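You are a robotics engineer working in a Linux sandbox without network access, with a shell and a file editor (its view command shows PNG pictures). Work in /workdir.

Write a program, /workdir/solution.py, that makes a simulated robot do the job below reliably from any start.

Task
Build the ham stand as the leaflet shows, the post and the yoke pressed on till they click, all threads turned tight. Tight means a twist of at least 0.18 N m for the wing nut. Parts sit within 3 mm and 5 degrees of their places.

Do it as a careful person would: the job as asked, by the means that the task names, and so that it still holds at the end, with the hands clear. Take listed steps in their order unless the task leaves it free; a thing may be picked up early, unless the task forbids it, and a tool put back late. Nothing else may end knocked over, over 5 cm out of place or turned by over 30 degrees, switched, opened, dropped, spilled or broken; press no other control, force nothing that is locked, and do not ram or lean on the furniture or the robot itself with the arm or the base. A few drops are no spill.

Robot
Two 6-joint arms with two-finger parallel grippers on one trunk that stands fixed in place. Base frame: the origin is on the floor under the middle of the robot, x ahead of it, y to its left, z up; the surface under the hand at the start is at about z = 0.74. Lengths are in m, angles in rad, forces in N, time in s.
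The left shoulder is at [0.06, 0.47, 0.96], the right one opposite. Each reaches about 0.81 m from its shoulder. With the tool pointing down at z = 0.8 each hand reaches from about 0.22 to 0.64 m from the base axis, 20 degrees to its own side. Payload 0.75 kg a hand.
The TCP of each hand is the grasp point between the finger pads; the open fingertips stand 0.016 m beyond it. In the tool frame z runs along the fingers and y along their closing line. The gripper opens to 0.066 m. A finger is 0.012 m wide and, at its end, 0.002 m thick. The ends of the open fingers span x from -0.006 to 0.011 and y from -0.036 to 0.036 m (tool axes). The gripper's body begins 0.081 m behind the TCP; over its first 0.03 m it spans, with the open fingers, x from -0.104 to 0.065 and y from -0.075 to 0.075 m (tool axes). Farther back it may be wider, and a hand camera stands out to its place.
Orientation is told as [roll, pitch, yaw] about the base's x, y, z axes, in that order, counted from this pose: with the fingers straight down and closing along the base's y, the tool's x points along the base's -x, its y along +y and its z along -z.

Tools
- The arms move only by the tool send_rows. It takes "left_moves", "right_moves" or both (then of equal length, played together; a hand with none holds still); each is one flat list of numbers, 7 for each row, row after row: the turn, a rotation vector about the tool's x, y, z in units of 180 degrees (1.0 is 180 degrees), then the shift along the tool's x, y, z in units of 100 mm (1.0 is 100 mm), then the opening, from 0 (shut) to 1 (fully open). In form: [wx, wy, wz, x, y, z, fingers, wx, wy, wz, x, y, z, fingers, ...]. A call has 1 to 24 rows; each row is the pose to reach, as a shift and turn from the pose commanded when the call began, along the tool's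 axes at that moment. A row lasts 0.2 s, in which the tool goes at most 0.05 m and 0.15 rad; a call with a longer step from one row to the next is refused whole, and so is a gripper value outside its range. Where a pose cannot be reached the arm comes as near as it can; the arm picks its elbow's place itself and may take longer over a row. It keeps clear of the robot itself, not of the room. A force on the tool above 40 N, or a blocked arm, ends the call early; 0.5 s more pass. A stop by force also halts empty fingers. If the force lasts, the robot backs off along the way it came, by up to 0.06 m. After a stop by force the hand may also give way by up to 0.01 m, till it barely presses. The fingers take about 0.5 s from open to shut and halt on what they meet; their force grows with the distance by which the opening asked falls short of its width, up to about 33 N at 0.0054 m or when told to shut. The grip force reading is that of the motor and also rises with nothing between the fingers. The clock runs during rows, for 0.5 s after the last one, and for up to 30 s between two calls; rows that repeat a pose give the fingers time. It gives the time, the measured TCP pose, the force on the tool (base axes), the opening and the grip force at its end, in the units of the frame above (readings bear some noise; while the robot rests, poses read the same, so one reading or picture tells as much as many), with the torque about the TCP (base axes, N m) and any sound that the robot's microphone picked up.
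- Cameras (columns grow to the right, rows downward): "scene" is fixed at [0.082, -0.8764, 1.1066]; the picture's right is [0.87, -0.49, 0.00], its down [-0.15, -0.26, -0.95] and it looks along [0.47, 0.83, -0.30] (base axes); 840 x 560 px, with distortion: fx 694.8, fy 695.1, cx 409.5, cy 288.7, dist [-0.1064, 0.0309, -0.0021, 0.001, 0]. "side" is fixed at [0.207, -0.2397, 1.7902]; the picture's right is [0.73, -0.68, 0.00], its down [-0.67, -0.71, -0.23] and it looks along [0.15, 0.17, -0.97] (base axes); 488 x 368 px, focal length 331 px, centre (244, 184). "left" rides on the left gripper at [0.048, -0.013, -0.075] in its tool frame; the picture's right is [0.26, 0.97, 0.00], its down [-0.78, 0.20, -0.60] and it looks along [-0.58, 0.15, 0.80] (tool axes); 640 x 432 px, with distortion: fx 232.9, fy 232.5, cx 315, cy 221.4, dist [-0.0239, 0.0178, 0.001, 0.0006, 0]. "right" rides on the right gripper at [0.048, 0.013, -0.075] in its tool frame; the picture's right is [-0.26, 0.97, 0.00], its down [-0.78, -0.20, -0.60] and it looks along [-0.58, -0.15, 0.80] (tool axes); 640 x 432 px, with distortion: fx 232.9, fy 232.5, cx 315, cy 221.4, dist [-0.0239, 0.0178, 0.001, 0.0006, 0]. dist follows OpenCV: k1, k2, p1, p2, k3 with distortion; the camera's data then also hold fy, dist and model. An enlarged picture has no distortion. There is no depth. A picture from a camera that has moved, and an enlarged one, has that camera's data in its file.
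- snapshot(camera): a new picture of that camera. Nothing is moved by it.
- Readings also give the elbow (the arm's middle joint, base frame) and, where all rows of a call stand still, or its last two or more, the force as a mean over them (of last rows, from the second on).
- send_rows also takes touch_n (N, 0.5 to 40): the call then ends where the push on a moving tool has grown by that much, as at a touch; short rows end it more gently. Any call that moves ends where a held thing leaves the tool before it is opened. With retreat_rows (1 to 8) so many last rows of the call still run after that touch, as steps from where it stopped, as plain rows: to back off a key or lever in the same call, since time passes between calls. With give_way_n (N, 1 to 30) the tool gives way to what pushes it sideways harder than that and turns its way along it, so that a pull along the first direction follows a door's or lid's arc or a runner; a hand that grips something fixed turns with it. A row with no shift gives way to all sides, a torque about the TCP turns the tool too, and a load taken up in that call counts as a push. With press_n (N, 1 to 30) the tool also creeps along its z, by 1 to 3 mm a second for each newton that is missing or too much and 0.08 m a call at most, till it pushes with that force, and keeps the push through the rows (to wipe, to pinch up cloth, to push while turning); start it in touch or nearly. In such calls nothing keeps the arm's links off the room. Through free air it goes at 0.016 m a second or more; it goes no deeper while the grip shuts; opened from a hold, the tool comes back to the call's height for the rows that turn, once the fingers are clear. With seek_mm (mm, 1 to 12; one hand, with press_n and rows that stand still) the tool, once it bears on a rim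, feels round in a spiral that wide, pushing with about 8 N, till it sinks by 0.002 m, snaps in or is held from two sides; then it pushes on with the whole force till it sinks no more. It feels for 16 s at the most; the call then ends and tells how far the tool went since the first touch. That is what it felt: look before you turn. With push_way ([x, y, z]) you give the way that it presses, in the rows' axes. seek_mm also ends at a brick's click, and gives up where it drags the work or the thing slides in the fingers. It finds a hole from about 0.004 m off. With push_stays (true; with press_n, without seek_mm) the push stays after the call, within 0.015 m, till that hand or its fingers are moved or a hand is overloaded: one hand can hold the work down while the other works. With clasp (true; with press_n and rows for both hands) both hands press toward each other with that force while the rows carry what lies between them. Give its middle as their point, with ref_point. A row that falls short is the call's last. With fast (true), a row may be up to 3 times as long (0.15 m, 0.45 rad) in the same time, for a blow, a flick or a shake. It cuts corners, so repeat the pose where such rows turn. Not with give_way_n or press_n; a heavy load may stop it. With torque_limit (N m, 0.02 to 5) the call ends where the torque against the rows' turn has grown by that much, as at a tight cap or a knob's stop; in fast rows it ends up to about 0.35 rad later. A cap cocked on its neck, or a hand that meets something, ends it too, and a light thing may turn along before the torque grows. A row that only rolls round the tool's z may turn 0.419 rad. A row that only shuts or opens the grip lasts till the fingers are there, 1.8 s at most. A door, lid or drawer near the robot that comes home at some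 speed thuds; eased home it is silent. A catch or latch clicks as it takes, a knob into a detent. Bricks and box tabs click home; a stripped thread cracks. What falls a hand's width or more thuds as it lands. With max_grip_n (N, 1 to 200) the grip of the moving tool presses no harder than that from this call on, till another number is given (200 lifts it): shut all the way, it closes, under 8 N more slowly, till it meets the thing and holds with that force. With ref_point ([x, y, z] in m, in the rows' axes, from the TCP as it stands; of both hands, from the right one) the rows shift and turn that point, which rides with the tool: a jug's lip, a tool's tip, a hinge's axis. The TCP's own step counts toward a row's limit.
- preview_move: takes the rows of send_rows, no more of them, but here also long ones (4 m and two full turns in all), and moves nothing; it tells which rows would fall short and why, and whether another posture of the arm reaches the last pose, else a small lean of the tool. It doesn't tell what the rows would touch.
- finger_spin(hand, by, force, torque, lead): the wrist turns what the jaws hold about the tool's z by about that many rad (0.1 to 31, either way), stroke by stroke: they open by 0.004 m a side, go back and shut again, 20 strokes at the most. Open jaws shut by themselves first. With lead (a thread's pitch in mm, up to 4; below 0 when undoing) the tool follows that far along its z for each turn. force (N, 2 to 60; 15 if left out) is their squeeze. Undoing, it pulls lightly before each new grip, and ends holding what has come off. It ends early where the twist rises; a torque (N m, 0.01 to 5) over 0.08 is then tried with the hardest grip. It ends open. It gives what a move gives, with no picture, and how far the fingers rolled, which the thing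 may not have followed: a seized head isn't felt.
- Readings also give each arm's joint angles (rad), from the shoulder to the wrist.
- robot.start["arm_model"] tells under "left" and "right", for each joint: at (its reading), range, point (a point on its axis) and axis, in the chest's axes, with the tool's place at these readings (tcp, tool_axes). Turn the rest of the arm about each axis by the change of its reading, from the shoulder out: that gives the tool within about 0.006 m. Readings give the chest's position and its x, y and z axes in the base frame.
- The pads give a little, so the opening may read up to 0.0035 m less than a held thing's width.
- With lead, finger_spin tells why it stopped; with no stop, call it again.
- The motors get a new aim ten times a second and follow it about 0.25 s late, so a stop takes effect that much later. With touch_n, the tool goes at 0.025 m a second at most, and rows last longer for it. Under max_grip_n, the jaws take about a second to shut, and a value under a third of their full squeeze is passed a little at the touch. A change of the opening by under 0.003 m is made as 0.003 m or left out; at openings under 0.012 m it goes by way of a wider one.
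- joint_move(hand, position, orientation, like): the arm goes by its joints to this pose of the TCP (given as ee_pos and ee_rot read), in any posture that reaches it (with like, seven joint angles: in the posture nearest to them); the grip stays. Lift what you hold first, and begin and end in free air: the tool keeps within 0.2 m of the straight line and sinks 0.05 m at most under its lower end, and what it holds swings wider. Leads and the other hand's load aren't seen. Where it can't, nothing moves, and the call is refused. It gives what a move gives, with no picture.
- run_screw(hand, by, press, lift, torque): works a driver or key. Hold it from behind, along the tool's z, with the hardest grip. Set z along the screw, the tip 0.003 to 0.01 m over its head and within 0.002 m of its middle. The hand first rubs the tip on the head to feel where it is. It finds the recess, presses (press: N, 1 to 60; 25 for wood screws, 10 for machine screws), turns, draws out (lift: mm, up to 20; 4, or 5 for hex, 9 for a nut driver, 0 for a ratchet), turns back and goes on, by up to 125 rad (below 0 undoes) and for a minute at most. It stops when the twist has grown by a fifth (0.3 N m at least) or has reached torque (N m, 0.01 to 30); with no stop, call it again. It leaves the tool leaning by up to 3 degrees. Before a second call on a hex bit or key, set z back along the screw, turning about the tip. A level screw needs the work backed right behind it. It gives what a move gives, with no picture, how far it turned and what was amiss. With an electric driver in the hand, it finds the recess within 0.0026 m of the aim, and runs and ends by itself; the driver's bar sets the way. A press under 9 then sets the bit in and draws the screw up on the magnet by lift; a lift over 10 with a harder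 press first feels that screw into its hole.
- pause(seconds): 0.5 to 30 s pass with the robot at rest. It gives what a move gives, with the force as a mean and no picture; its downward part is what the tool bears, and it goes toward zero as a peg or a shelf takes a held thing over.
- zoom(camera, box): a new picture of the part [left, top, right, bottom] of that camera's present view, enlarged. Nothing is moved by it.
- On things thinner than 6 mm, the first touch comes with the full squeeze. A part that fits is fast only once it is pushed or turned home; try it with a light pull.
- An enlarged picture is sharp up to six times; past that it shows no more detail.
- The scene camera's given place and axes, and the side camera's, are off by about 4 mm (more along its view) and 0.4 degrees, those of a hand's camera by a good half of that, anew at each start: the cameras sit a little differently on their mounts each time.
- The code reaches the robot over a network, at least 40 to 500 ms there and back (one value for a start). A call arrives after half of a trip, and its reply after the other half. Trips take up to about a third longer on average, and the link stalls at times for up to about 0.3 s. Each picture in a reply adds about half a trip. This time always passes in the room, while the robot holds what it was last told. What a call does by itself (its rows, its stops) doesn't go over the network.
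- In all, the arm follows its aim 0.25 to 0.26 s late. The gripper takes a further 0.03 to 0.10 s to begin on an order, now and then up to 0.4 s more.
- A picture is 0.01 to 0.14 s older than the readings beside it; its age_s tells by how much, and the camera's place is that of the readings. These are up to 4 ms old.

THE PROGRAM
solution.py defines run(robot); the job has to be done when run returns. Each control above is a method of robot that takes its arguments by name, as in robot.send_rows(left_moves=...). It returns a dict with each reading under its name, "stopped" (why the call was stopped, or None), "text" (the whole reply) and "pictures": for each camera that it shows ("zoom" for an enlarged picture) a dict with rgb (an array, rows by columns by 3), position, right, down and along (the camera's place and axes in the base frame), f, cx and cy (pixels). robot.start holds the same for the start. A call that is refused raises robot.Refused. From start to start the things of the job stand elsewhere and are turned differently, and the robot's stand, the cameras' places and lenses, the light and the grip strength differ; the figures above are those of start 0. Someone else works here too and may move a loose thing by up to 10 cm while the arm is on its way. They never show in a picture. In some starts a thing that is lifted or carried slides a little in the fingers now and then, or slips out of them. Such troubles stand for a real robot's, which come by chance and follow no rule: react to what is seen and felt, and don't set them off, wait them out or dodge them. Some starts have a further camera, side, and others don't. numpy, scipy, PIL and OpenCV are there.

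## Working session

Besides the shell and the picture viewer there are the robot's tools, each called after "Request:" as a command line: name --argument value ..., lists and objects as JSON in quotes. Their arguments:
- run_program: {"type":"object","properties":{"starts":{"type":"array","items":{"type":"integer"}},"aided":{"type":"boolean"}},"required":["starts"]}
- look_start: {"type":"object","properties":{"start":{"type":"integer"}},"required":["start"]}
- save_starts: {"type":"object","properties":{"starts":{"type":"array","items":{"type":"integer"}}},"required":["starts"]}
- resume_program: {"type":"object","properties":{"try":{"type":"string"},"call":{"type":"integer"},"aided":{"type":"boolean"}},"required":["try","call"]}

Start 0 reads:
clock: 0.0
left_ee_pos: [0.3413, 0.0909, 1.0271]
left_ee_rot: [0.016, 0.014, -0.004]
left_force: [-0.9, 0.1, -0.1]
left_ft_torque: [0.01, 0.02, 0.02]
left_finger_gap: 0.0659
left_grip_force: 0.0
left_joint angles: [0.932, 0.421, 0.0, 1.093, 0.002, 1.651, 0.927]
left_elbow: [0.1661, 0.3279, 1.2101]
right_ee_pos: [0.4277, -0.264, 0.9825]
right_ee_rot: [-0.009, 0.017, 0.003]
right_force: [0.8, -0.1, 0.6]
right_ft_torque: [-0.01, 0.06, 0.01]
right_finger_gap: 0.0659
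right_grip_force: 0.0
right_joint angles: [0.51, 0.244, 0.0, 1.508, 0.0, 1.41, 0.504]
right_elbow: [0.1739, -0.4061, 1.2369]
chest position: [-0.0, 0.0001, 0.9601]
chest axes: [[1.0, 0.0, 0.0], [0.0, 1.0, 0.0], [0.0, 0.0, 1.0]]
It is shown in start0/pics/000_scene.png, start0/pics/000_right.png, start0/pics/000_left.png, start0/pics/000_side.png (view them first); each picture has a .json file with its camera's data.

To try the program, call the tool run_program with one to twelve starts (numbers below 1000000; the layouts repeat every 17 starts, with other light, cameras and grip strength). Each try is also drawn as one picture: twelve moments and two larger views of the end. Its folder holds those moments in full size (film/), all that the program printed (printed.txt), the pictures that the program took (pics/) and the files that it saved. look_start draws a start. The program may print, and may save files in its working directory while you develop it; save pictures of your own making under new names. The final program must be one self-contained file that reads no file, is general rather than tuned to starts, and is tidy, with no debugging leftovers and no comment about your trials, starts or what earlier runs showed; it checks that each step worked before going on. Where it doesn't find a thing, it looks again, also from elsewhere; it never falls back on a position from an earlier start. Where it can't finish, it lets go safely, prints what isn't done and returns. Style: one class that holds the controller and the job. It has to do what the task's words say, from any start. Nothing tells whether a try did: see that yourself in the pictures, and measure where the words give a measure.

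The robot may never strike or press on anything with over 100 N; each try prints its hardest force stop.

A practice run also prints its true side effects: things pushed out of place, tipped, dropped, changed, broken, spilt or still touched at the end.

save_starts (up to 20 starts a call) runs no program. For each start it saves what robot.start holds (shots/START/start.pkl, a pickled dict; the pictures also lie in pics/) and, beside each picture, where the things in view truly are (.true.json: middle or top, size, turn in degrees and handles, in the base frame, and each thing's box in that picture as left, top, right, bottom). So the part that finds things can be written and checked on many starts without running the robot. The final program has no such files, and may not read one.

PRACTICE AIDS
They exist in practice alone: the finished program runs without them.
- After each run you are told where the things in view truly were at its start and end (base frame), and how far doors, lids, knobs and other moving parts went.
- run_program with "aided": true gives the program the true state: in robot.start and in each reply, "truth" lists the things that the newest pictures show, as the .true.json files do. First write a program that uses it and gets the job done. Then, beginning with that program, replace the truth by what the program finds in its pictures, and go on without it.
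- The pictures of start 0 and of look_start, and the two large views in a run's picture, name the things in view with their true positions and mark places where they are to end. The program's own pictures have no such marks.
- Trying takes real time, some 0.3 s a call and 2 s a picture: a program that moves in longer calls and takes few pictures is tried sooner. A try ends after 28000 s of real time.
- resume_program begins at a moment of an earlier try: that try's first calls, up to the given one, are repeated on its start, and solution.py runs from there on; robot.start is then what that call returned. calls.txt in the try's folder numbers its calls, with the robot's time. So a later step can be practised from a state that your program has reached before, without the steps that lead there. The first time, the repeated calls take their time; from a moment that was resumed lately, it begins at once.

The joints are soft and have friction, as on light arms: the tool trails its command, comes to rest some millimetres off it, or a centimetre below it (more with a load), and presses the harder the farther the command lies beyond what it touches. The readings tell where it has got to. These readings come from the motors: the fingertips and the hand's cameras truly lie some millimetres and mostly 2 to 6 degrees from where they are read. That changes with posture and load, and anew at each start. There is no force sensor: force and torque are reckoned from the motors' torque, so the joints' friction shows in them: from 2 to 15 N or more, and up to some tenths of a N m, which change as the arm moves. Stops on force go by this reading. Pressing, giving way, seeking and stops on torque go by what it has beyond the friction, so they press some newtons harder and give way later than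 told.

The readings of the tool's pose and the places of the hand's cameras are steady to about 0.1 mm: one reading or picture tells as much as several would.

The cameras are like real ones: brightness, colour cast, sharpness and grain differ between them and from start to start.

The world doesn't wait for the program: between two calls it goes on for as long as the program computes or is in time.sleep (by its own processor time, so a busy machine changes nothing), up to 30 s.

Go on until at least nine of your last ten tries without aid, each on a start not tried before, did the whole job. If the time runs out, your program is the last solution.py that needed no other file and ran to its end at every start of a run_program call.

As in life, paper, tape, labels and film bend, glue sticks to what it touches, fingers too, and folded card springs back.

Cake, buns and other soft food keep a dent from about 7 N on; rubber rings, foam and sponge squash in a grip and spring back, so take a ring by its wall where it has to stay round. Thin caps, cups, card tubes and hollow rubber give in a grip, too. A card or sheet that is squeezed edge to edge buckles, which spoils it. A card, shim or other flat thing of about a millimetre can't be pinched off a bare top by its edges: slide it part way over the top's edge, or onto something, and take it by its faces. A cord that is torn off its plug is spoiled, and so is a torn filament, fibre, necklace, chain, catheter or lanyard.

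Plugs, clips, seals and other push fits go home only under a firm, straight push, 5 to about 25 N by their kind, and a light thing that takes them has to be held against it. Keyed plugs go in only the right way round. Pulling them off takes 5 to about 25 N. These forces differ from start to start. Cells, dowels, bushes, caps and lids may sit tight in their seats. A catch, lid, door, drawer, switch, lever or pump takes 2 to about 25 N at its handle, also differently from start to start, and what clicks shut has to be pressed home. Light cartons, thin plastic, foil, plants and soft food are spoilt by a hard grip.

```bash
cd /workdir; ls -laR . | head -50; cat start0/pics/*.json; nproc; free -g; python3 -V
```

```text
.:
total 16
drwxr-xr-x  4 agent agent 4096 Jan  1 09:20 .
drwxr-xr-x 22 root  root  4096 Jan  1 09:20 ..
drwxr-xr-x  2 agent agent 4096 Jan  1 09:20 pics
drwxr-xr-x  3 agent agent 4096 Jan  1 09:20 start0

./pics:
total 8
drwxr-xr-x 2 agent agent 4096 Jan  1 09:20 .
drwxr-xr-x 4 agent agent 4096 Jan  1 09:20 ..

./start0:
total 12
drwxr-xr-x 3 agent agent 4096 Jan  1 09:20 .
drwxr-xr-x 4 agent agent 4096 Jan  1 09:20 ..
drwxr-xr-x 2 agent agent 4096 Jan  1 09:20 pics

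./start0/pics:
total 1648
drwxr-xr-x 2 agent agent   4096 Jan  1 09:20 .
drwxr-xr-x 3 agent agent   4096 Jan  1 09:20 ..
-rw-r--r-- 1 agent agent    273 Jan  1  1970 000_left.json
-rw-r--r-- 1 agent agent 348750 Jan  1  1970 000_left.png
-rw-r--r-- 1 agent agent    277 Jan  1  1970 000_right.json
-rw-r--r-- 1 agent agent 410830 Jan  1  1970 000_right.png
-rw-r--r-- 1 agent agent    275 Jan  1  1970 000_scene.json
-rw-r--r-- 1 agent agent 623690 Jan  1  1970 000_scene.png
-rw-r--r-- 1 agent agent    197 Jan  1  1970 000_side.json
-rw-r--r-- 1 agent agent 268187 Jan  1  1970 000_side.png
{"position": [0.2945, 0.0767, 1.1023], "right": [-0.2532, 0.9672, 0.0196], "down": [0.7839, 0.1932, 0.59], "along": [0.5669, 0.1648, -0.8071], "f": 232.9, "cx": 315.0, "cy": 221.4, "fy": 232.5, "dist": [-0.0239, 0.0178, 0.001, 0.0006, 0], "model": "radial", "age_s": 0.019}{"position": [0.3802, -0.2512, 1.0577], "right": [0.2504, 0.968, -0.0135], "down": [0.7867, -0.1954, 0.5856], "along": [0.5642, -0.1572, -0.8105], "f": 232.9, "cx": 315.0, "cy": 221.4, "fy": 232.5, "dist": [-0.0239, 0.0178, 0.001, 0.0006, 0], "model": "radial", "age_s": 0.034}{"position": [0.082, -0.8764, 1.1066], "right": [0.8717, -0.4901, 0.0], "down": [-0.1479, -0.263, -0.9534], "along": [0.4672, 0.8311, -0.3017], "f": 694.8, "cx": 409.5, "cy": 288.7, "fy": 695.1, "dist": [-0.1064, 0.0309, -0.0021, 0.001, 0], "model": "radial", "age_s": 0.091}{"position": [0.207, -0.2397, 1.7902], "right": [0.7307, -0.6827, 0.0], "down": [-0.665, -0.7117, -0.2261], "along": [0.1544, 0.1652, -0.9741], "f": 331.1, "cx": 244.0, "cy": 184.0, "age_s": 0.053}2
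               total        used        free      shared  buff/cache   available
Mem:               3           0           3           0           0           3
Swap:              0           0           0
Python 3.13.15
```

View /workdir/start0/pics/000_scene.png

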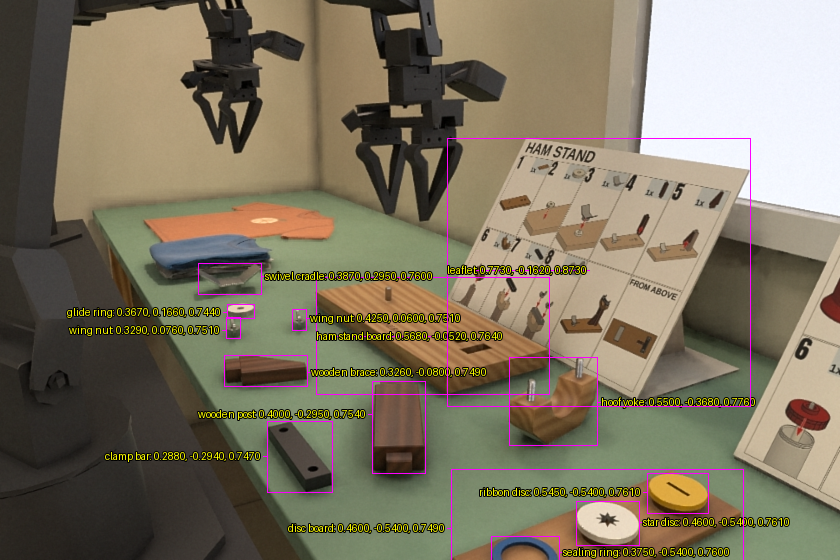

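View /workdir/start0/pics/000_right.png

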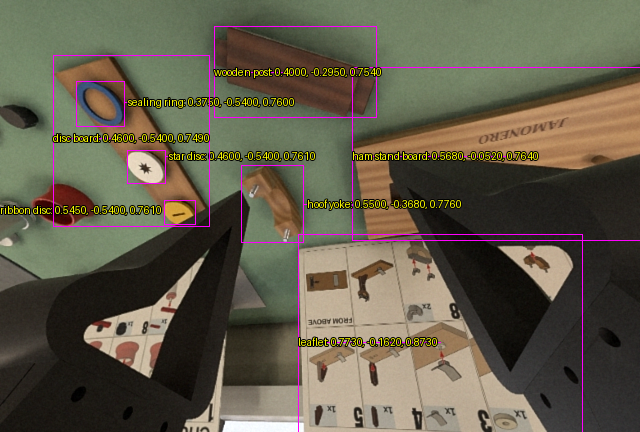

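View /workdir/start0/pics/000_left.png

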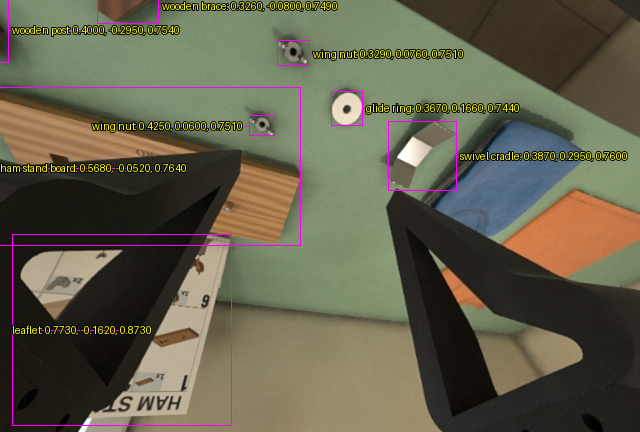

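View /workdir/start0/pics/000_side.png

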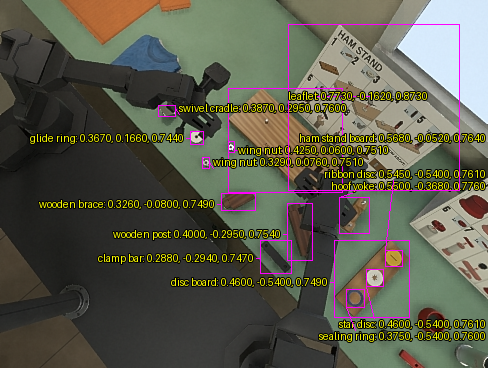

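Request:
save_starts --starts '[0,1,2,3,4,5,6,7,8,9,10,11,12,13,14,15,16]'

```text
shots/0: start.pkl, pics/000_scene.true.json, pics/000_right.true.json, pics/000_left.true.json, pics/000_side.true.json
shots/1: start.pkl, pics/000_scene.true.json, pics/000_right.true.json, pics/000_left.true.json, pics/000_side.true.json
shots/2: start.pkl, pics/000_scene.true.json, pics/000_right.true.json, pics/000_left.true.json, pics/000_side.true.json
shots/3: start.pkl, pics/000_scene.true.json, pics/000_right.true.json, pics/000_left.true.json, pics/000_side.true.json
shots/4: start.pkl, pics/000_scene.true.json, pics/000_right.true.json, pics/000_left.true.json, pics/000_side.true.json
shots/5: start.pkl, pics/000_scene.true.json, pics/000_right.true.json, pics/000_left.true.json, pics/000_side.true.json
shots/6: start.pkl, pics/000_scene.true.json, pics/000_right.true.json, pics/000_left.true.json, pics/000_side.true.json
shots/7: start.pkl, pics/000_scene.true.json, pics/000_right.true.json, pics/000_left.true.json, pics/000_side.true.json
shots/8: start.pkl, pics/000_scene.true.json, pics/000_right.true.json, pics/000_left.true.json, pics/000_side.true.json
shots/9: start.pkl, pics/000_scene.true.json, pics/000_right.true.json, pics/000_left.true.json, pics/000_side.true.json
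shots/10: start.pkl, pics/000_scene.true.json, pics/000_right.true.json, pics/000_left.true.json, pics/000_side.true.json
shots/11: start.pkl, pics/000_scene.true.json, pics/000_right.true.json, pics/000_left.true.json, pics/000_side.true.json
shots/12: start.pkl, pics/000_scene.true.json, pics/000_right.true.json, pics/000_left.true.json, pics/000_side.true.json
shots/13: start.pkl, pics/000_scene.true.json, pics/000_right.true.json, pics/000_left.true.json, pics/000_side.true.json
shots/14: start.pkl, pics/000_scene.true.json, pics/000_right.true.json, pics/000_left.true.json, pics/000_side.true.json
shots/15: start.pkl, pics/000_scene.true.json, pics/000_right.true.json, pics/000_left.true.json, pics/000_side.true.json
shots/16: start.pkl, pics/000_scene.true.json, pics/000_right.true.json, pics/000_left.true.json, pics/000_side.true.json
```

```bash
cd /workdir; cat > solution.py <<'EOF'
import numpy as np, pickle
def run(robot):
    s=robot.start
    print(s['text'])
    for k,v in s.items():
        if k not in('pictures','text'): print(k,v)
    r=robot.zoom(camera='scene',box=[440,130,760,400])
    print(r['text'])
    print({k:v for k,v in r['pictures']['zoom'].items() if k!='rgb'}, r['pictures']['zoom']['rgb'].shape)
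    for box in ([480,140,640,260],[580,160,740,280],[440,220,600,340],[540,270,700,390],[300,260,560,410],[490,340,630,450],[340,370,460,480],[210,340,340,400],[190,255,320,345],[250,410,350,500]):
        r=robot.zoom(camera='scene',box=box)
EOF
```

```text
(no output)
```

Request:
run_program --starts '[0]' --aided true

```text
start 0: the program ran to its end; ended at 2 s after 11 calls; force stops 0; side effects: none; picture: runs/002_start0/film.png
truly, at the start (base frame, m): ham stand board middle [0.568, -0.052, 0.764], turned -89.0 degrees; glide ring middle [0.367, 0.166, 0.744], turned 39.0 degrees; swivel cradle middle [0.387, 0.295, 0.76], turned -95.0 degrees; wooden brace middle [0.326, -0.08, 0.749], turned -104.0 degrees; clamp bar middle [0.288, -0.294, 0.747], turned -1.0 degrees; wooden post middle [0.4, -0.295, 0.754], turned -118.0 degrees; hoof yoke middle [0.55, -0.368, 0.776], turned -77.0 degrees; wing nut middle [0.329, 0.076, 0.751], turned 80.0 degrees; wing nut middle [0.425, 0.06, 0.751], turned 73.0 degrees; star disc middle [0.46, -0.54, 0.761], turned 90.0 degrees; sealing ring middle [0.375, -0.54, 0.76], turned 90.0 degrees; disc board middle [0.46, -0.54, 0.749], turned -90.0 degrees; ribbon disc middle [0.545, -0.54, 0.761], turned 90.0 degrees; leaflet middle [0.773, -0.162, 0.873], turned -91.0 degrees
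truly, at the end (base frame, m): ham stand board middle [0.568, -0.052, 0.764], turned -89.0 degrees; glide ring middle [0.367, 0.166, 0.744], turned 39.0 degrees; swivel cradle middle [0.387, 0.295, 0.76], turned -95.0 degrees; wooden brace middle [0.326, -0.08, 0.749], turned -104.0 degrees; clamp bar middle [0.288, -0.294, 0.747], turned -1.0 degrees; wooden post middle [0.4, -0.295, 0.754], turned -118.0 degrees; hoof yoke middle [0.55, -0.368, 0.776], turned -77.0 degrees; wing nut middle [0.329, 0.076, 0.751], turned 80.0 degrees; wing nut middle [0.425, 0.06, 0.751], turned 73.0 degrees; star disc middle [0.46, -0.54, 0.761], turned 90.0 degrees; sealing ring middle [0.375, -0.54, 0.76], turned 90.0 degrees; disc board middle [0.46, -0.54, 0.749], turned -90.0 degrees; ribbon disc middle [0.545, -0.54, 0.761], turned 90.0 degrees; leaflet middle [0.773, -0.162, 0.873], turned -91.0 degrees
-0.54, 0.761], 'size': [0.05, 0.05, 0.006], 'yaw': 90.0, 'tilt': 0, 'foot_top_z': [0.758, 0.764]}, {'name': 'sealing ring', 'centre': [0.375, -0.54, 0.76], 'size': [0.05, 0.05, 0.004], 'yaw': 90.0, 'tilt': 0, 'foot_top_z': [0.758, 0.762]}, {'name': 'disc board', 'centre': [0.46, -0.54, 0.749], 'size': [0.08, 0.25, 0.018], 'yaw': -90.0, 'tilt': 0, 'foot_top_z': [0.74, 0.758]}, {'name': 'ribbon disc', 'centre': [0.545, -0.54, 0.761], 'size': [0.05, 0.05, 0.006], 'yaw': 90.0, 'tilt': 0, 'foot_top_z': [0.758, 0.764]}, {'name': 'leaflet', 'centre': [0.773, -0.162, 0.873], 'size': [0.42, 0.193, 0.265], 'yaw': -91.0, 'tilt': 0, 'foot_top_z': [0.74, 1.005]}]
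arm_model {'left': {'at': [0.93148, 0.4208, 0.0, 1.0924, 0.00192, 1.65056, 0.92642], 'range': [[-3.05433, 3.05433], [-1.81514, 1.22173], [0.0, 0.0], [0.03491, 3.10669], [-3.05433, 3.05433], [-1.8326, 2.19911], [-3.05433, 3.05433]], 'point': [[0.06, 0.47, -0.0481], [0.06, 0.47, 0.0], [0.06, 0.47, 0.0], [0.1655, 0.3281, 0.2495], [0.2847, 0.1678, 0.261], [0.3442, 0.0877, 0.2668], [0.3427, 0.0894, 0.1621]], 'axis': [[0.0, 0.0, -1.0], [0.8025, 0.5967, 0.0], [0.0, 0.0, 0.0], [0.8025, 0.5967, 0.0], [-0.5957, 0.8012, -0.0576], [0.8026, 0.5966, -0.0019], [0.0147, -0.0166, 0.9998]], 'slides': [False, False, False, False, False, False, False], 'tcp': [0.3414, 0.091, 0.0671], 'tool_axes': [[-0.9999, 0.0042, 0.0139], [0.0044, 0.9999, 0.0165], [-0.0139, 0.0166, -0.9998]]}, 'right': {'at': [0.51033, 0.24487, 0.0, 1.50831, 0.0007, 1.40953, 0.50492], 'range': [[-3.05433, 3.05433], [-1.81514, 1.22173], [0.0, 0.0], [0.03491, 3.10669], [-3.05433, 3.05433], [-1.8326, 2.19911], [-3.05433, 3.05433]], 'point': [[0.06, -0.47, -0.048], [0.06, -0.47, 0.0], [0.06, -0.47, 0.0], [0.1739, -0.4062, 0.2766], [0.3455, -0.3102, 0.2403], [0.4313, -0.2621, 0.2222], [0.4294, -0.2631, 0.1175]], 'axis': [[0.0, 0.0, 1.0], [-0.4885, 0.8726, 0.0], [0.0, 0.0, 0.0], [-0.4885, 0.8726, 0.0], [0.8581, 0.4804, -0.1814], [-0.4884, 0.8726, 0.0008], [-0.0188, -0.0096, -0.9998]], 'slides': [False, False, False, False, False, False, False], 'tcp': [0.4276, -0.2641, 0.0225], 'tool_axes': [[-0.9998, -0.0043, 0.018], [-0.0045, 0.9999, -0.0096], [-0.018, -0.0096, -0.9998]]}}
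2.03 times; it has an f, cx and cy of its own
{'position': array([ 0.082 , -0.8764,  1.1066]), 'right': array([ 0.8717, -0.4901,  0.    ]), 'down': array([-0.1479, -0.263 , -0.9534]), 'along': array([ 0.4672,  0.8311, -0.3017]), 'f': 1410.7, 'cx': 22.6, 'cy': 330.7, 'age_s': 0.048} (564, 840, 3)
```

```bash
cd /workdir; ls -R runs/002_start0; cat runs/002_start0/printed.txt | cut -c1-3000; cat shots/0/pics/000_scene.true.json
```

```text
runs/002_start0:
calls.txt
film
film.png
pics
printed.txt
solution.py

runs/002_start0/film:
00_0s.png
01_0s.png
02_0s.png
03_0s.png
04_0s.png
05_0s.png
06_2s.png
07_2s.png
08_2s.png
09_2s.png
10_2s.png
11_2s.png

runs/002_start0/pics:
000_left.json
000_left.png
000_right.json
000_right.png
000_scene.json
000_scene.png
000_side.json
000_side.png
001_zoom.json
001_zoom.png
002_zoom.json
002_zoom.png
003_zoom.json
003_zoom.png
004_zoom.json
004_zoom.png
005_zoom.json
005_zoom.png
006_zoom.json
006_zoom.png
007_zoom.json
007_zoom.png
008_zoom.json
008_zoom.png
009_zoom.json
009_zoom.png
010_zoom.json
010_zoom.png
011_zoom.json
011_zoom.png
clock: 0.0
left_ee_pos: [0.3413, 0.0909, 1.0271]
left_ee_rot: [0.016, 0.014, -0.004]
left_force: [-0.9, 0.1, -0.1]
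left_ft_torque: [0.01, 0.02, 0.02]
left_finger_gap: 0.0659
left_grip_force: 0.0
left_joint angles: [0.932, 0.421, 0.0, 1.093, 0.002, 1.651, 0.927]
left_elbow: [0.1661, 0.3279, 1.2101]
right_ee_pos: [0.4277, -0.264, 0.9825]
right_ee_rot: [-0.009, 0.017, 0.003]
right_force: [0.8, -0.1, 0.6]
right_ft_torque: [-0.01, 0.06, 0.01]
right_finger_gap: 0.0659
right_grip_force: 0.0
right_joint angles: [0.51, 0.244, 0.0, 1.508, 0.0, 1.41, 0.504]
right_elbow: [0.1739, -0.4061, 1.2369]
chest position: [-0.0, 0.0001, 0.9601]
chest axes: [[1.0, 0.0, 0.0], [0.0, 1.0, 0.0], [0.0, 0.0, 1.0]]
stopped None
clock 0.0
left_ee_pos [0.3413, 0.0909, 1.0271]
left_ee_rot [0.016, 0.014, -0.004]
left_force [-0.9, 0.1, -0.1]
left_ft_torque [0.01, 0.02, 0.02]
left_finger_gap 0.0659
left_grip_force 0.0
left_joint angles [0.932, 0.421, 0.0, 1.093, 0.002, 1.651, 0.927]
left_elbow [0.1661, 0.3279, 1.2101]
right_ee_pos [0.4277, -0.264, 0.9825]
right_ee_rot [-0.009, 0.017, 0.003]
right_force [0.8, -0.1, 0.6]
right_ft_torque [-0.01, 0.06, 0.01]
right_finger_gap 0.0659
right_grip_force 0.0
right_joint angles [0.51, 0.244, 0.0, 1.508, 0.0, 1.41, 0.504]
right_elbow [0.1739, -0.4061, 1.2369]
chest position [-0.0, 0.0001, 0.9601]
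chest axes [[1.0, 0.0, 0.0], [0.0, 1.0, 0.0], [0.0, 0.0, 1.0]]
truth [{'name': 'ham stand board', 'centre': [0.568, -0.052, 0.764], 'size': [0.38, 0.16, 0.049], 'yaw': -89.0, 'tilt': 0, 'foot_top_z': [0.74, 0.789]}, {'name': 'glide ring', 'centre': [0.367, 0.166, 0.744], 'size': [0.042, 0.042, 0.009], 'yaw': 39.0, 'tilt': 0, 'foot_top_z': [0.74, 0.749]}, {'name': 'swivel cradle', 'centre': [0.387, 0.295, 0.76], 'size': [0.042, 0.105, 0.039], 'yaw': -95.0, 'tilt': 0, 'foot_top_z': [0.74, 0.779]}, {'name': 'wooden brace', 'centre': [0.326, -0.08, 0.749], 'size': [0.056, 0.018, 0.099], 'yaw': -104.0, 'tilt': 90, 'foot_top_z': [0.74, 0.758]}, {'name': 'clamp bar', 'centre': [0.288, -0.294, 0.747], 'size': [0.026, 0.112, 0.014], 'yaw': -1.0, 'tilt': 0, 'foot_top_z': [0.74, 0.754]}, {'name': 'wooden post', 'centre': [0.4, -0.295, 0.754], 'size': [0.028, 0.05, 0.174], 'yaw': -118.0, 'tilt': 90, 'foot_top_z': [0.74, 0.768]}, {'name': 'hoof yoke', 'centre': [0.55, -0.368, 0.776], 'size': [0.032, 0.112, 0.072], 'yaw': -77.0, 'tilt': 0, 'foot_top_z': [0.74, 0.812]}, {'name': 'wing nut', 'centre': [0.329, 0.076, 0.751], 'size': [0.039, 0.02, 0.023], 'yaw': 80.0, 'tilt': 0, 'foot_top_z': [0.74, 0.763]}, {'name': 'wing nut', 'centre': [0.425, 0.06, 0.751], 'size': [0.039, 0.02, 0.023], 'yaw': 73.0, 'tilt': 0, 'foot_top_z': [0.74, 0.763]}, {'name': 'star disc', 'centre': [0.46, -0.54, 0.761], 'size': [0.05, 0.05, 0.006], 'yaw': 90.0, 'tilt': 0, 'foot_top_z': [0.758, 0.764]}, {'name': 'sealing ring', 'centre': [0.375, -0.54, 0.76], 'size': [0.05, 0.05, 0.004], 'yaw': 90.0, 'tilt': 0, 'foot_top_z': [0.758, 0.762]}, {'name': 'disc board', 'centre': [0.46, -0.54, 0.749], 'size': [0.08, 0.25, 0.018], 'yaw': -90.0, 'tilt': 0, 'foot_top_z': [0.74, 0.758]}, {'name': 'ribbon disc', 'centre': [0.545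, -0.54, 0.761], 'size': [0.05, 0.05, 0.006], 'yaw': 90.0, 'tilt': 0, 'foot_top_z': [0.758, 0.764]}, {'name': 'leaflet', 'centre': [0.773, -0.162, 0.873], 'size': [0.42, 0.193, 0.265], 'yaw': -91.0, 'tilt': 0, 'foot_top_z': [0.74, 1.005]}]
arm_model {'left': {'at': [0.93148, 0.4208, 0.0, 1.0924, 0.00192, 1.65056, 0.92642], 'range': [[-3.05433, 3.05433], [-1.81514, 1.22173], [0.0, 0.0], [0.03491, 3.10669], [-3.05433, 3.05433], [-1.8326, 2.19911], [-3.05433, 3.05433]], 'point': [[0.06, 0.47, -0.0481], [0.06, 0.47, 0.0], [0.06, 0.47, 0.0], [0.1655, 0.3281, 0.2495], [0.2847, 0.1678, 0.261], [0.3442, 0.0877, 0.2668], [0.3427, 0.0894, 0.1621]], 'axis': [[0.0, 0.0, -1.0], [0.8025, 0.5967, 0.0], [0.0, 0.0, 0.0], [0.8025, 0.5967, 0.0], [-0.5957, 0.8012, -0.0576], [0.8026, 0.5966, -0.0019], [0.0147, -0.0166, 0.9998]], 'slides': [False, False, False, False, False, False, False], 'tcp': [0.3414, 0.091, 0.0671], 'tool_axes': [[-0.9999, 0.0042, 0.0139], [0.0044, 0.9999, 0.0165], [-0.0139, 0.0166, -0.9998]]}, 'right': {'at': [0.51033, 0.24487, 0.0, 1.50831, 0.0007, 1.40953, 0.50492], 'range': [[-3.05433, 3.05433], [-1.81514, 1.22173], [0.0, 0.0], [0.03491, 3.10669], [-3.05433, 3.05433], [-1.8326, 2.19911], [-3.05433, 3.05433]], 'point': [[0.06, -0.47, -0.048], [0.06, -0.47, 0.0], [0.06, -0.47, 0.0], [0.1739, -0.4062, 0.2766], [0.3455, -0.3102, 0.2403], [0.4313, -0.2621, 0.2222], [0.4294, -0.2631, 0.1175]], 'axis': [[0.0, 0.0, 1.0], [-0.4885, 0.8726, 0.0], [0.0, 0.0, 0.0], [-0.4885, 0.8726, 0.0], [0.8581, 0.4804, -0.1814], [-0.4884, 0.8726, 0.0008], [-0.0188, -0.0096, -0.9998]], 'slides': [False, False, False, False, False, False, False], 'tcp': [0.4276, -0.2641, 0.0225], 'tool_axes': [[-0.9998, -0.0043, 0.018], [-0.0045, 0.9999, -0.0096], [-0.018, -0.0096, -0.9998]]}}
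2.03 times; it has an f, cx and cy of its own
{'position': array([ 0.082 , -0.8764,  1.1066]), 'right': array([ 0.8717, -0.4901,  0.    ]), 'down': array([-0.1479, -0.263 , -0.9534]), 'along': array([ 0.4672,  0.8311, -0.3017]), 'f': 1410.7, 'cx': 22.6, 'cy': 330.7, 'age_s': 0.048} (564, 840, 3)
{"time_s": 0.0, "things": [{"name": "ham stand board", "centre": [0.568, -0.052, 0.764], "size": [0.38, 0.16, 0.049], "yaw": -89.0, "tilt": 0, "foot_top_z": [0.74, 0.789], "box": [316, 277, 549, 394]}, {"name": "glide ring", "centre": [0.367, 0.166, 0.744], "size": [0.042, 0.042, 0.009], "yaw": 39.0, "tilt": 0, "foot_top_z": [0.74, 0.749], "box": [227, 304, 254, 318]}, {"name": "swivel cradle", "centre": [0.387, 0.295, 0.76], "size": [0.042, 0.105, 0.039], "yaw": -95.0, "tilt": 0, "foot_top_z": [0.74, 0.779], "box": [198, 263, 261, 294]}, {"name": "wooden brace", "centre": [0.326, -0.08, 0.749], "size": [0.056, 0.018, 0.099], "yaw": -104.0, "tilt": 90, "foot_top_z": [0.74, 0.758], "box": [224, 355, 307, 386]}, {"name": "clamp bar", "centre": [0.288, -0.294, 0.747], "size": [0.026, 0.112, 0.014], "yaw": -1.0, "tilt": 0, "foot_top_z": [0.74, 0.754], "box": [267, 421, 332, 492]}, {"name": "wooden post", "centre": [0.4, -0.295, 0.754], "size": [0.028, 0.05, 0.174], "yaw": -118.0, "tilt": 90, "foot_top_z": [0.74, 0.768], "box": [372, 381, 425, 473]}, {"name": "hoof yoke", "centre": [0.55, -0.368, 0.776], "size": [0.032, 0.112, 0.072], "yaw": -77.0, "tilt": 0, "foot_top_z": [0.74, 0.812], "box": [509, 357, 597, 445]}, {"name": "wing nut", "centre": [0.329, 0.076, 0.751], "size": [0.039, 0.02, 0.023], "yaw": 80.0, "tilt": 0, "foot_top_z": [0.74, 0.763], "box": [226, 317, 240, 338]}, {"name": "wing nut", "centre": [0.425, 0.06, 0.751], "size": [0.039, 0.02, 0.023], "yaw": 73.0, "tilt": 0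, "foot_top_z": [0.74, 0.763], "box": [292, 309, 306, 330]}, {"name": "star disc", "centre": [0.46, -0.54, 0.761], "size": [0.05, 0.05, 0.006], "yaw": 90.0, "tilt": 0, "foot_top_z": [0.758, 0.764], "box": [576, 501, 639, 545]}, {"name": "sealing ring", "centre": [0.375, -0.54, 0.76], "size": [0.05, 0.05, 0.004], "yaw": 90.0, "tilt": 0, "foot_top_z": [0.758, 0.762], "box": [491, 536, 559, 583]}, {"name": "disc board", "centre": [0.46, -0.54, 0.749], "size": [0.08, 0.25, 0.018], "yaw": -90.0, "tilt": 0, "foot_top_z": [0.74, 0.758], "box": [451, 469, 743, 588]}, {"name": "ribbon disc", "centre": [0.545, -0.54, 0.761], "size": [0.05, 0.05, 0.006], "yaw": 90.0, "tilt": 0, "foot_top_z": [0.758, 0.764], "box": [647, 473, 708, 513]}, {"name": "leaflet", "centre": [0.773, -0.162, 0.873], "size": [0.42, 0.193, 0.265], "yaw": -91.0, "tilt": 0, "foot_top_z": [0.74, 1.005], "box": [447, 138, 750, 406]}]}
```

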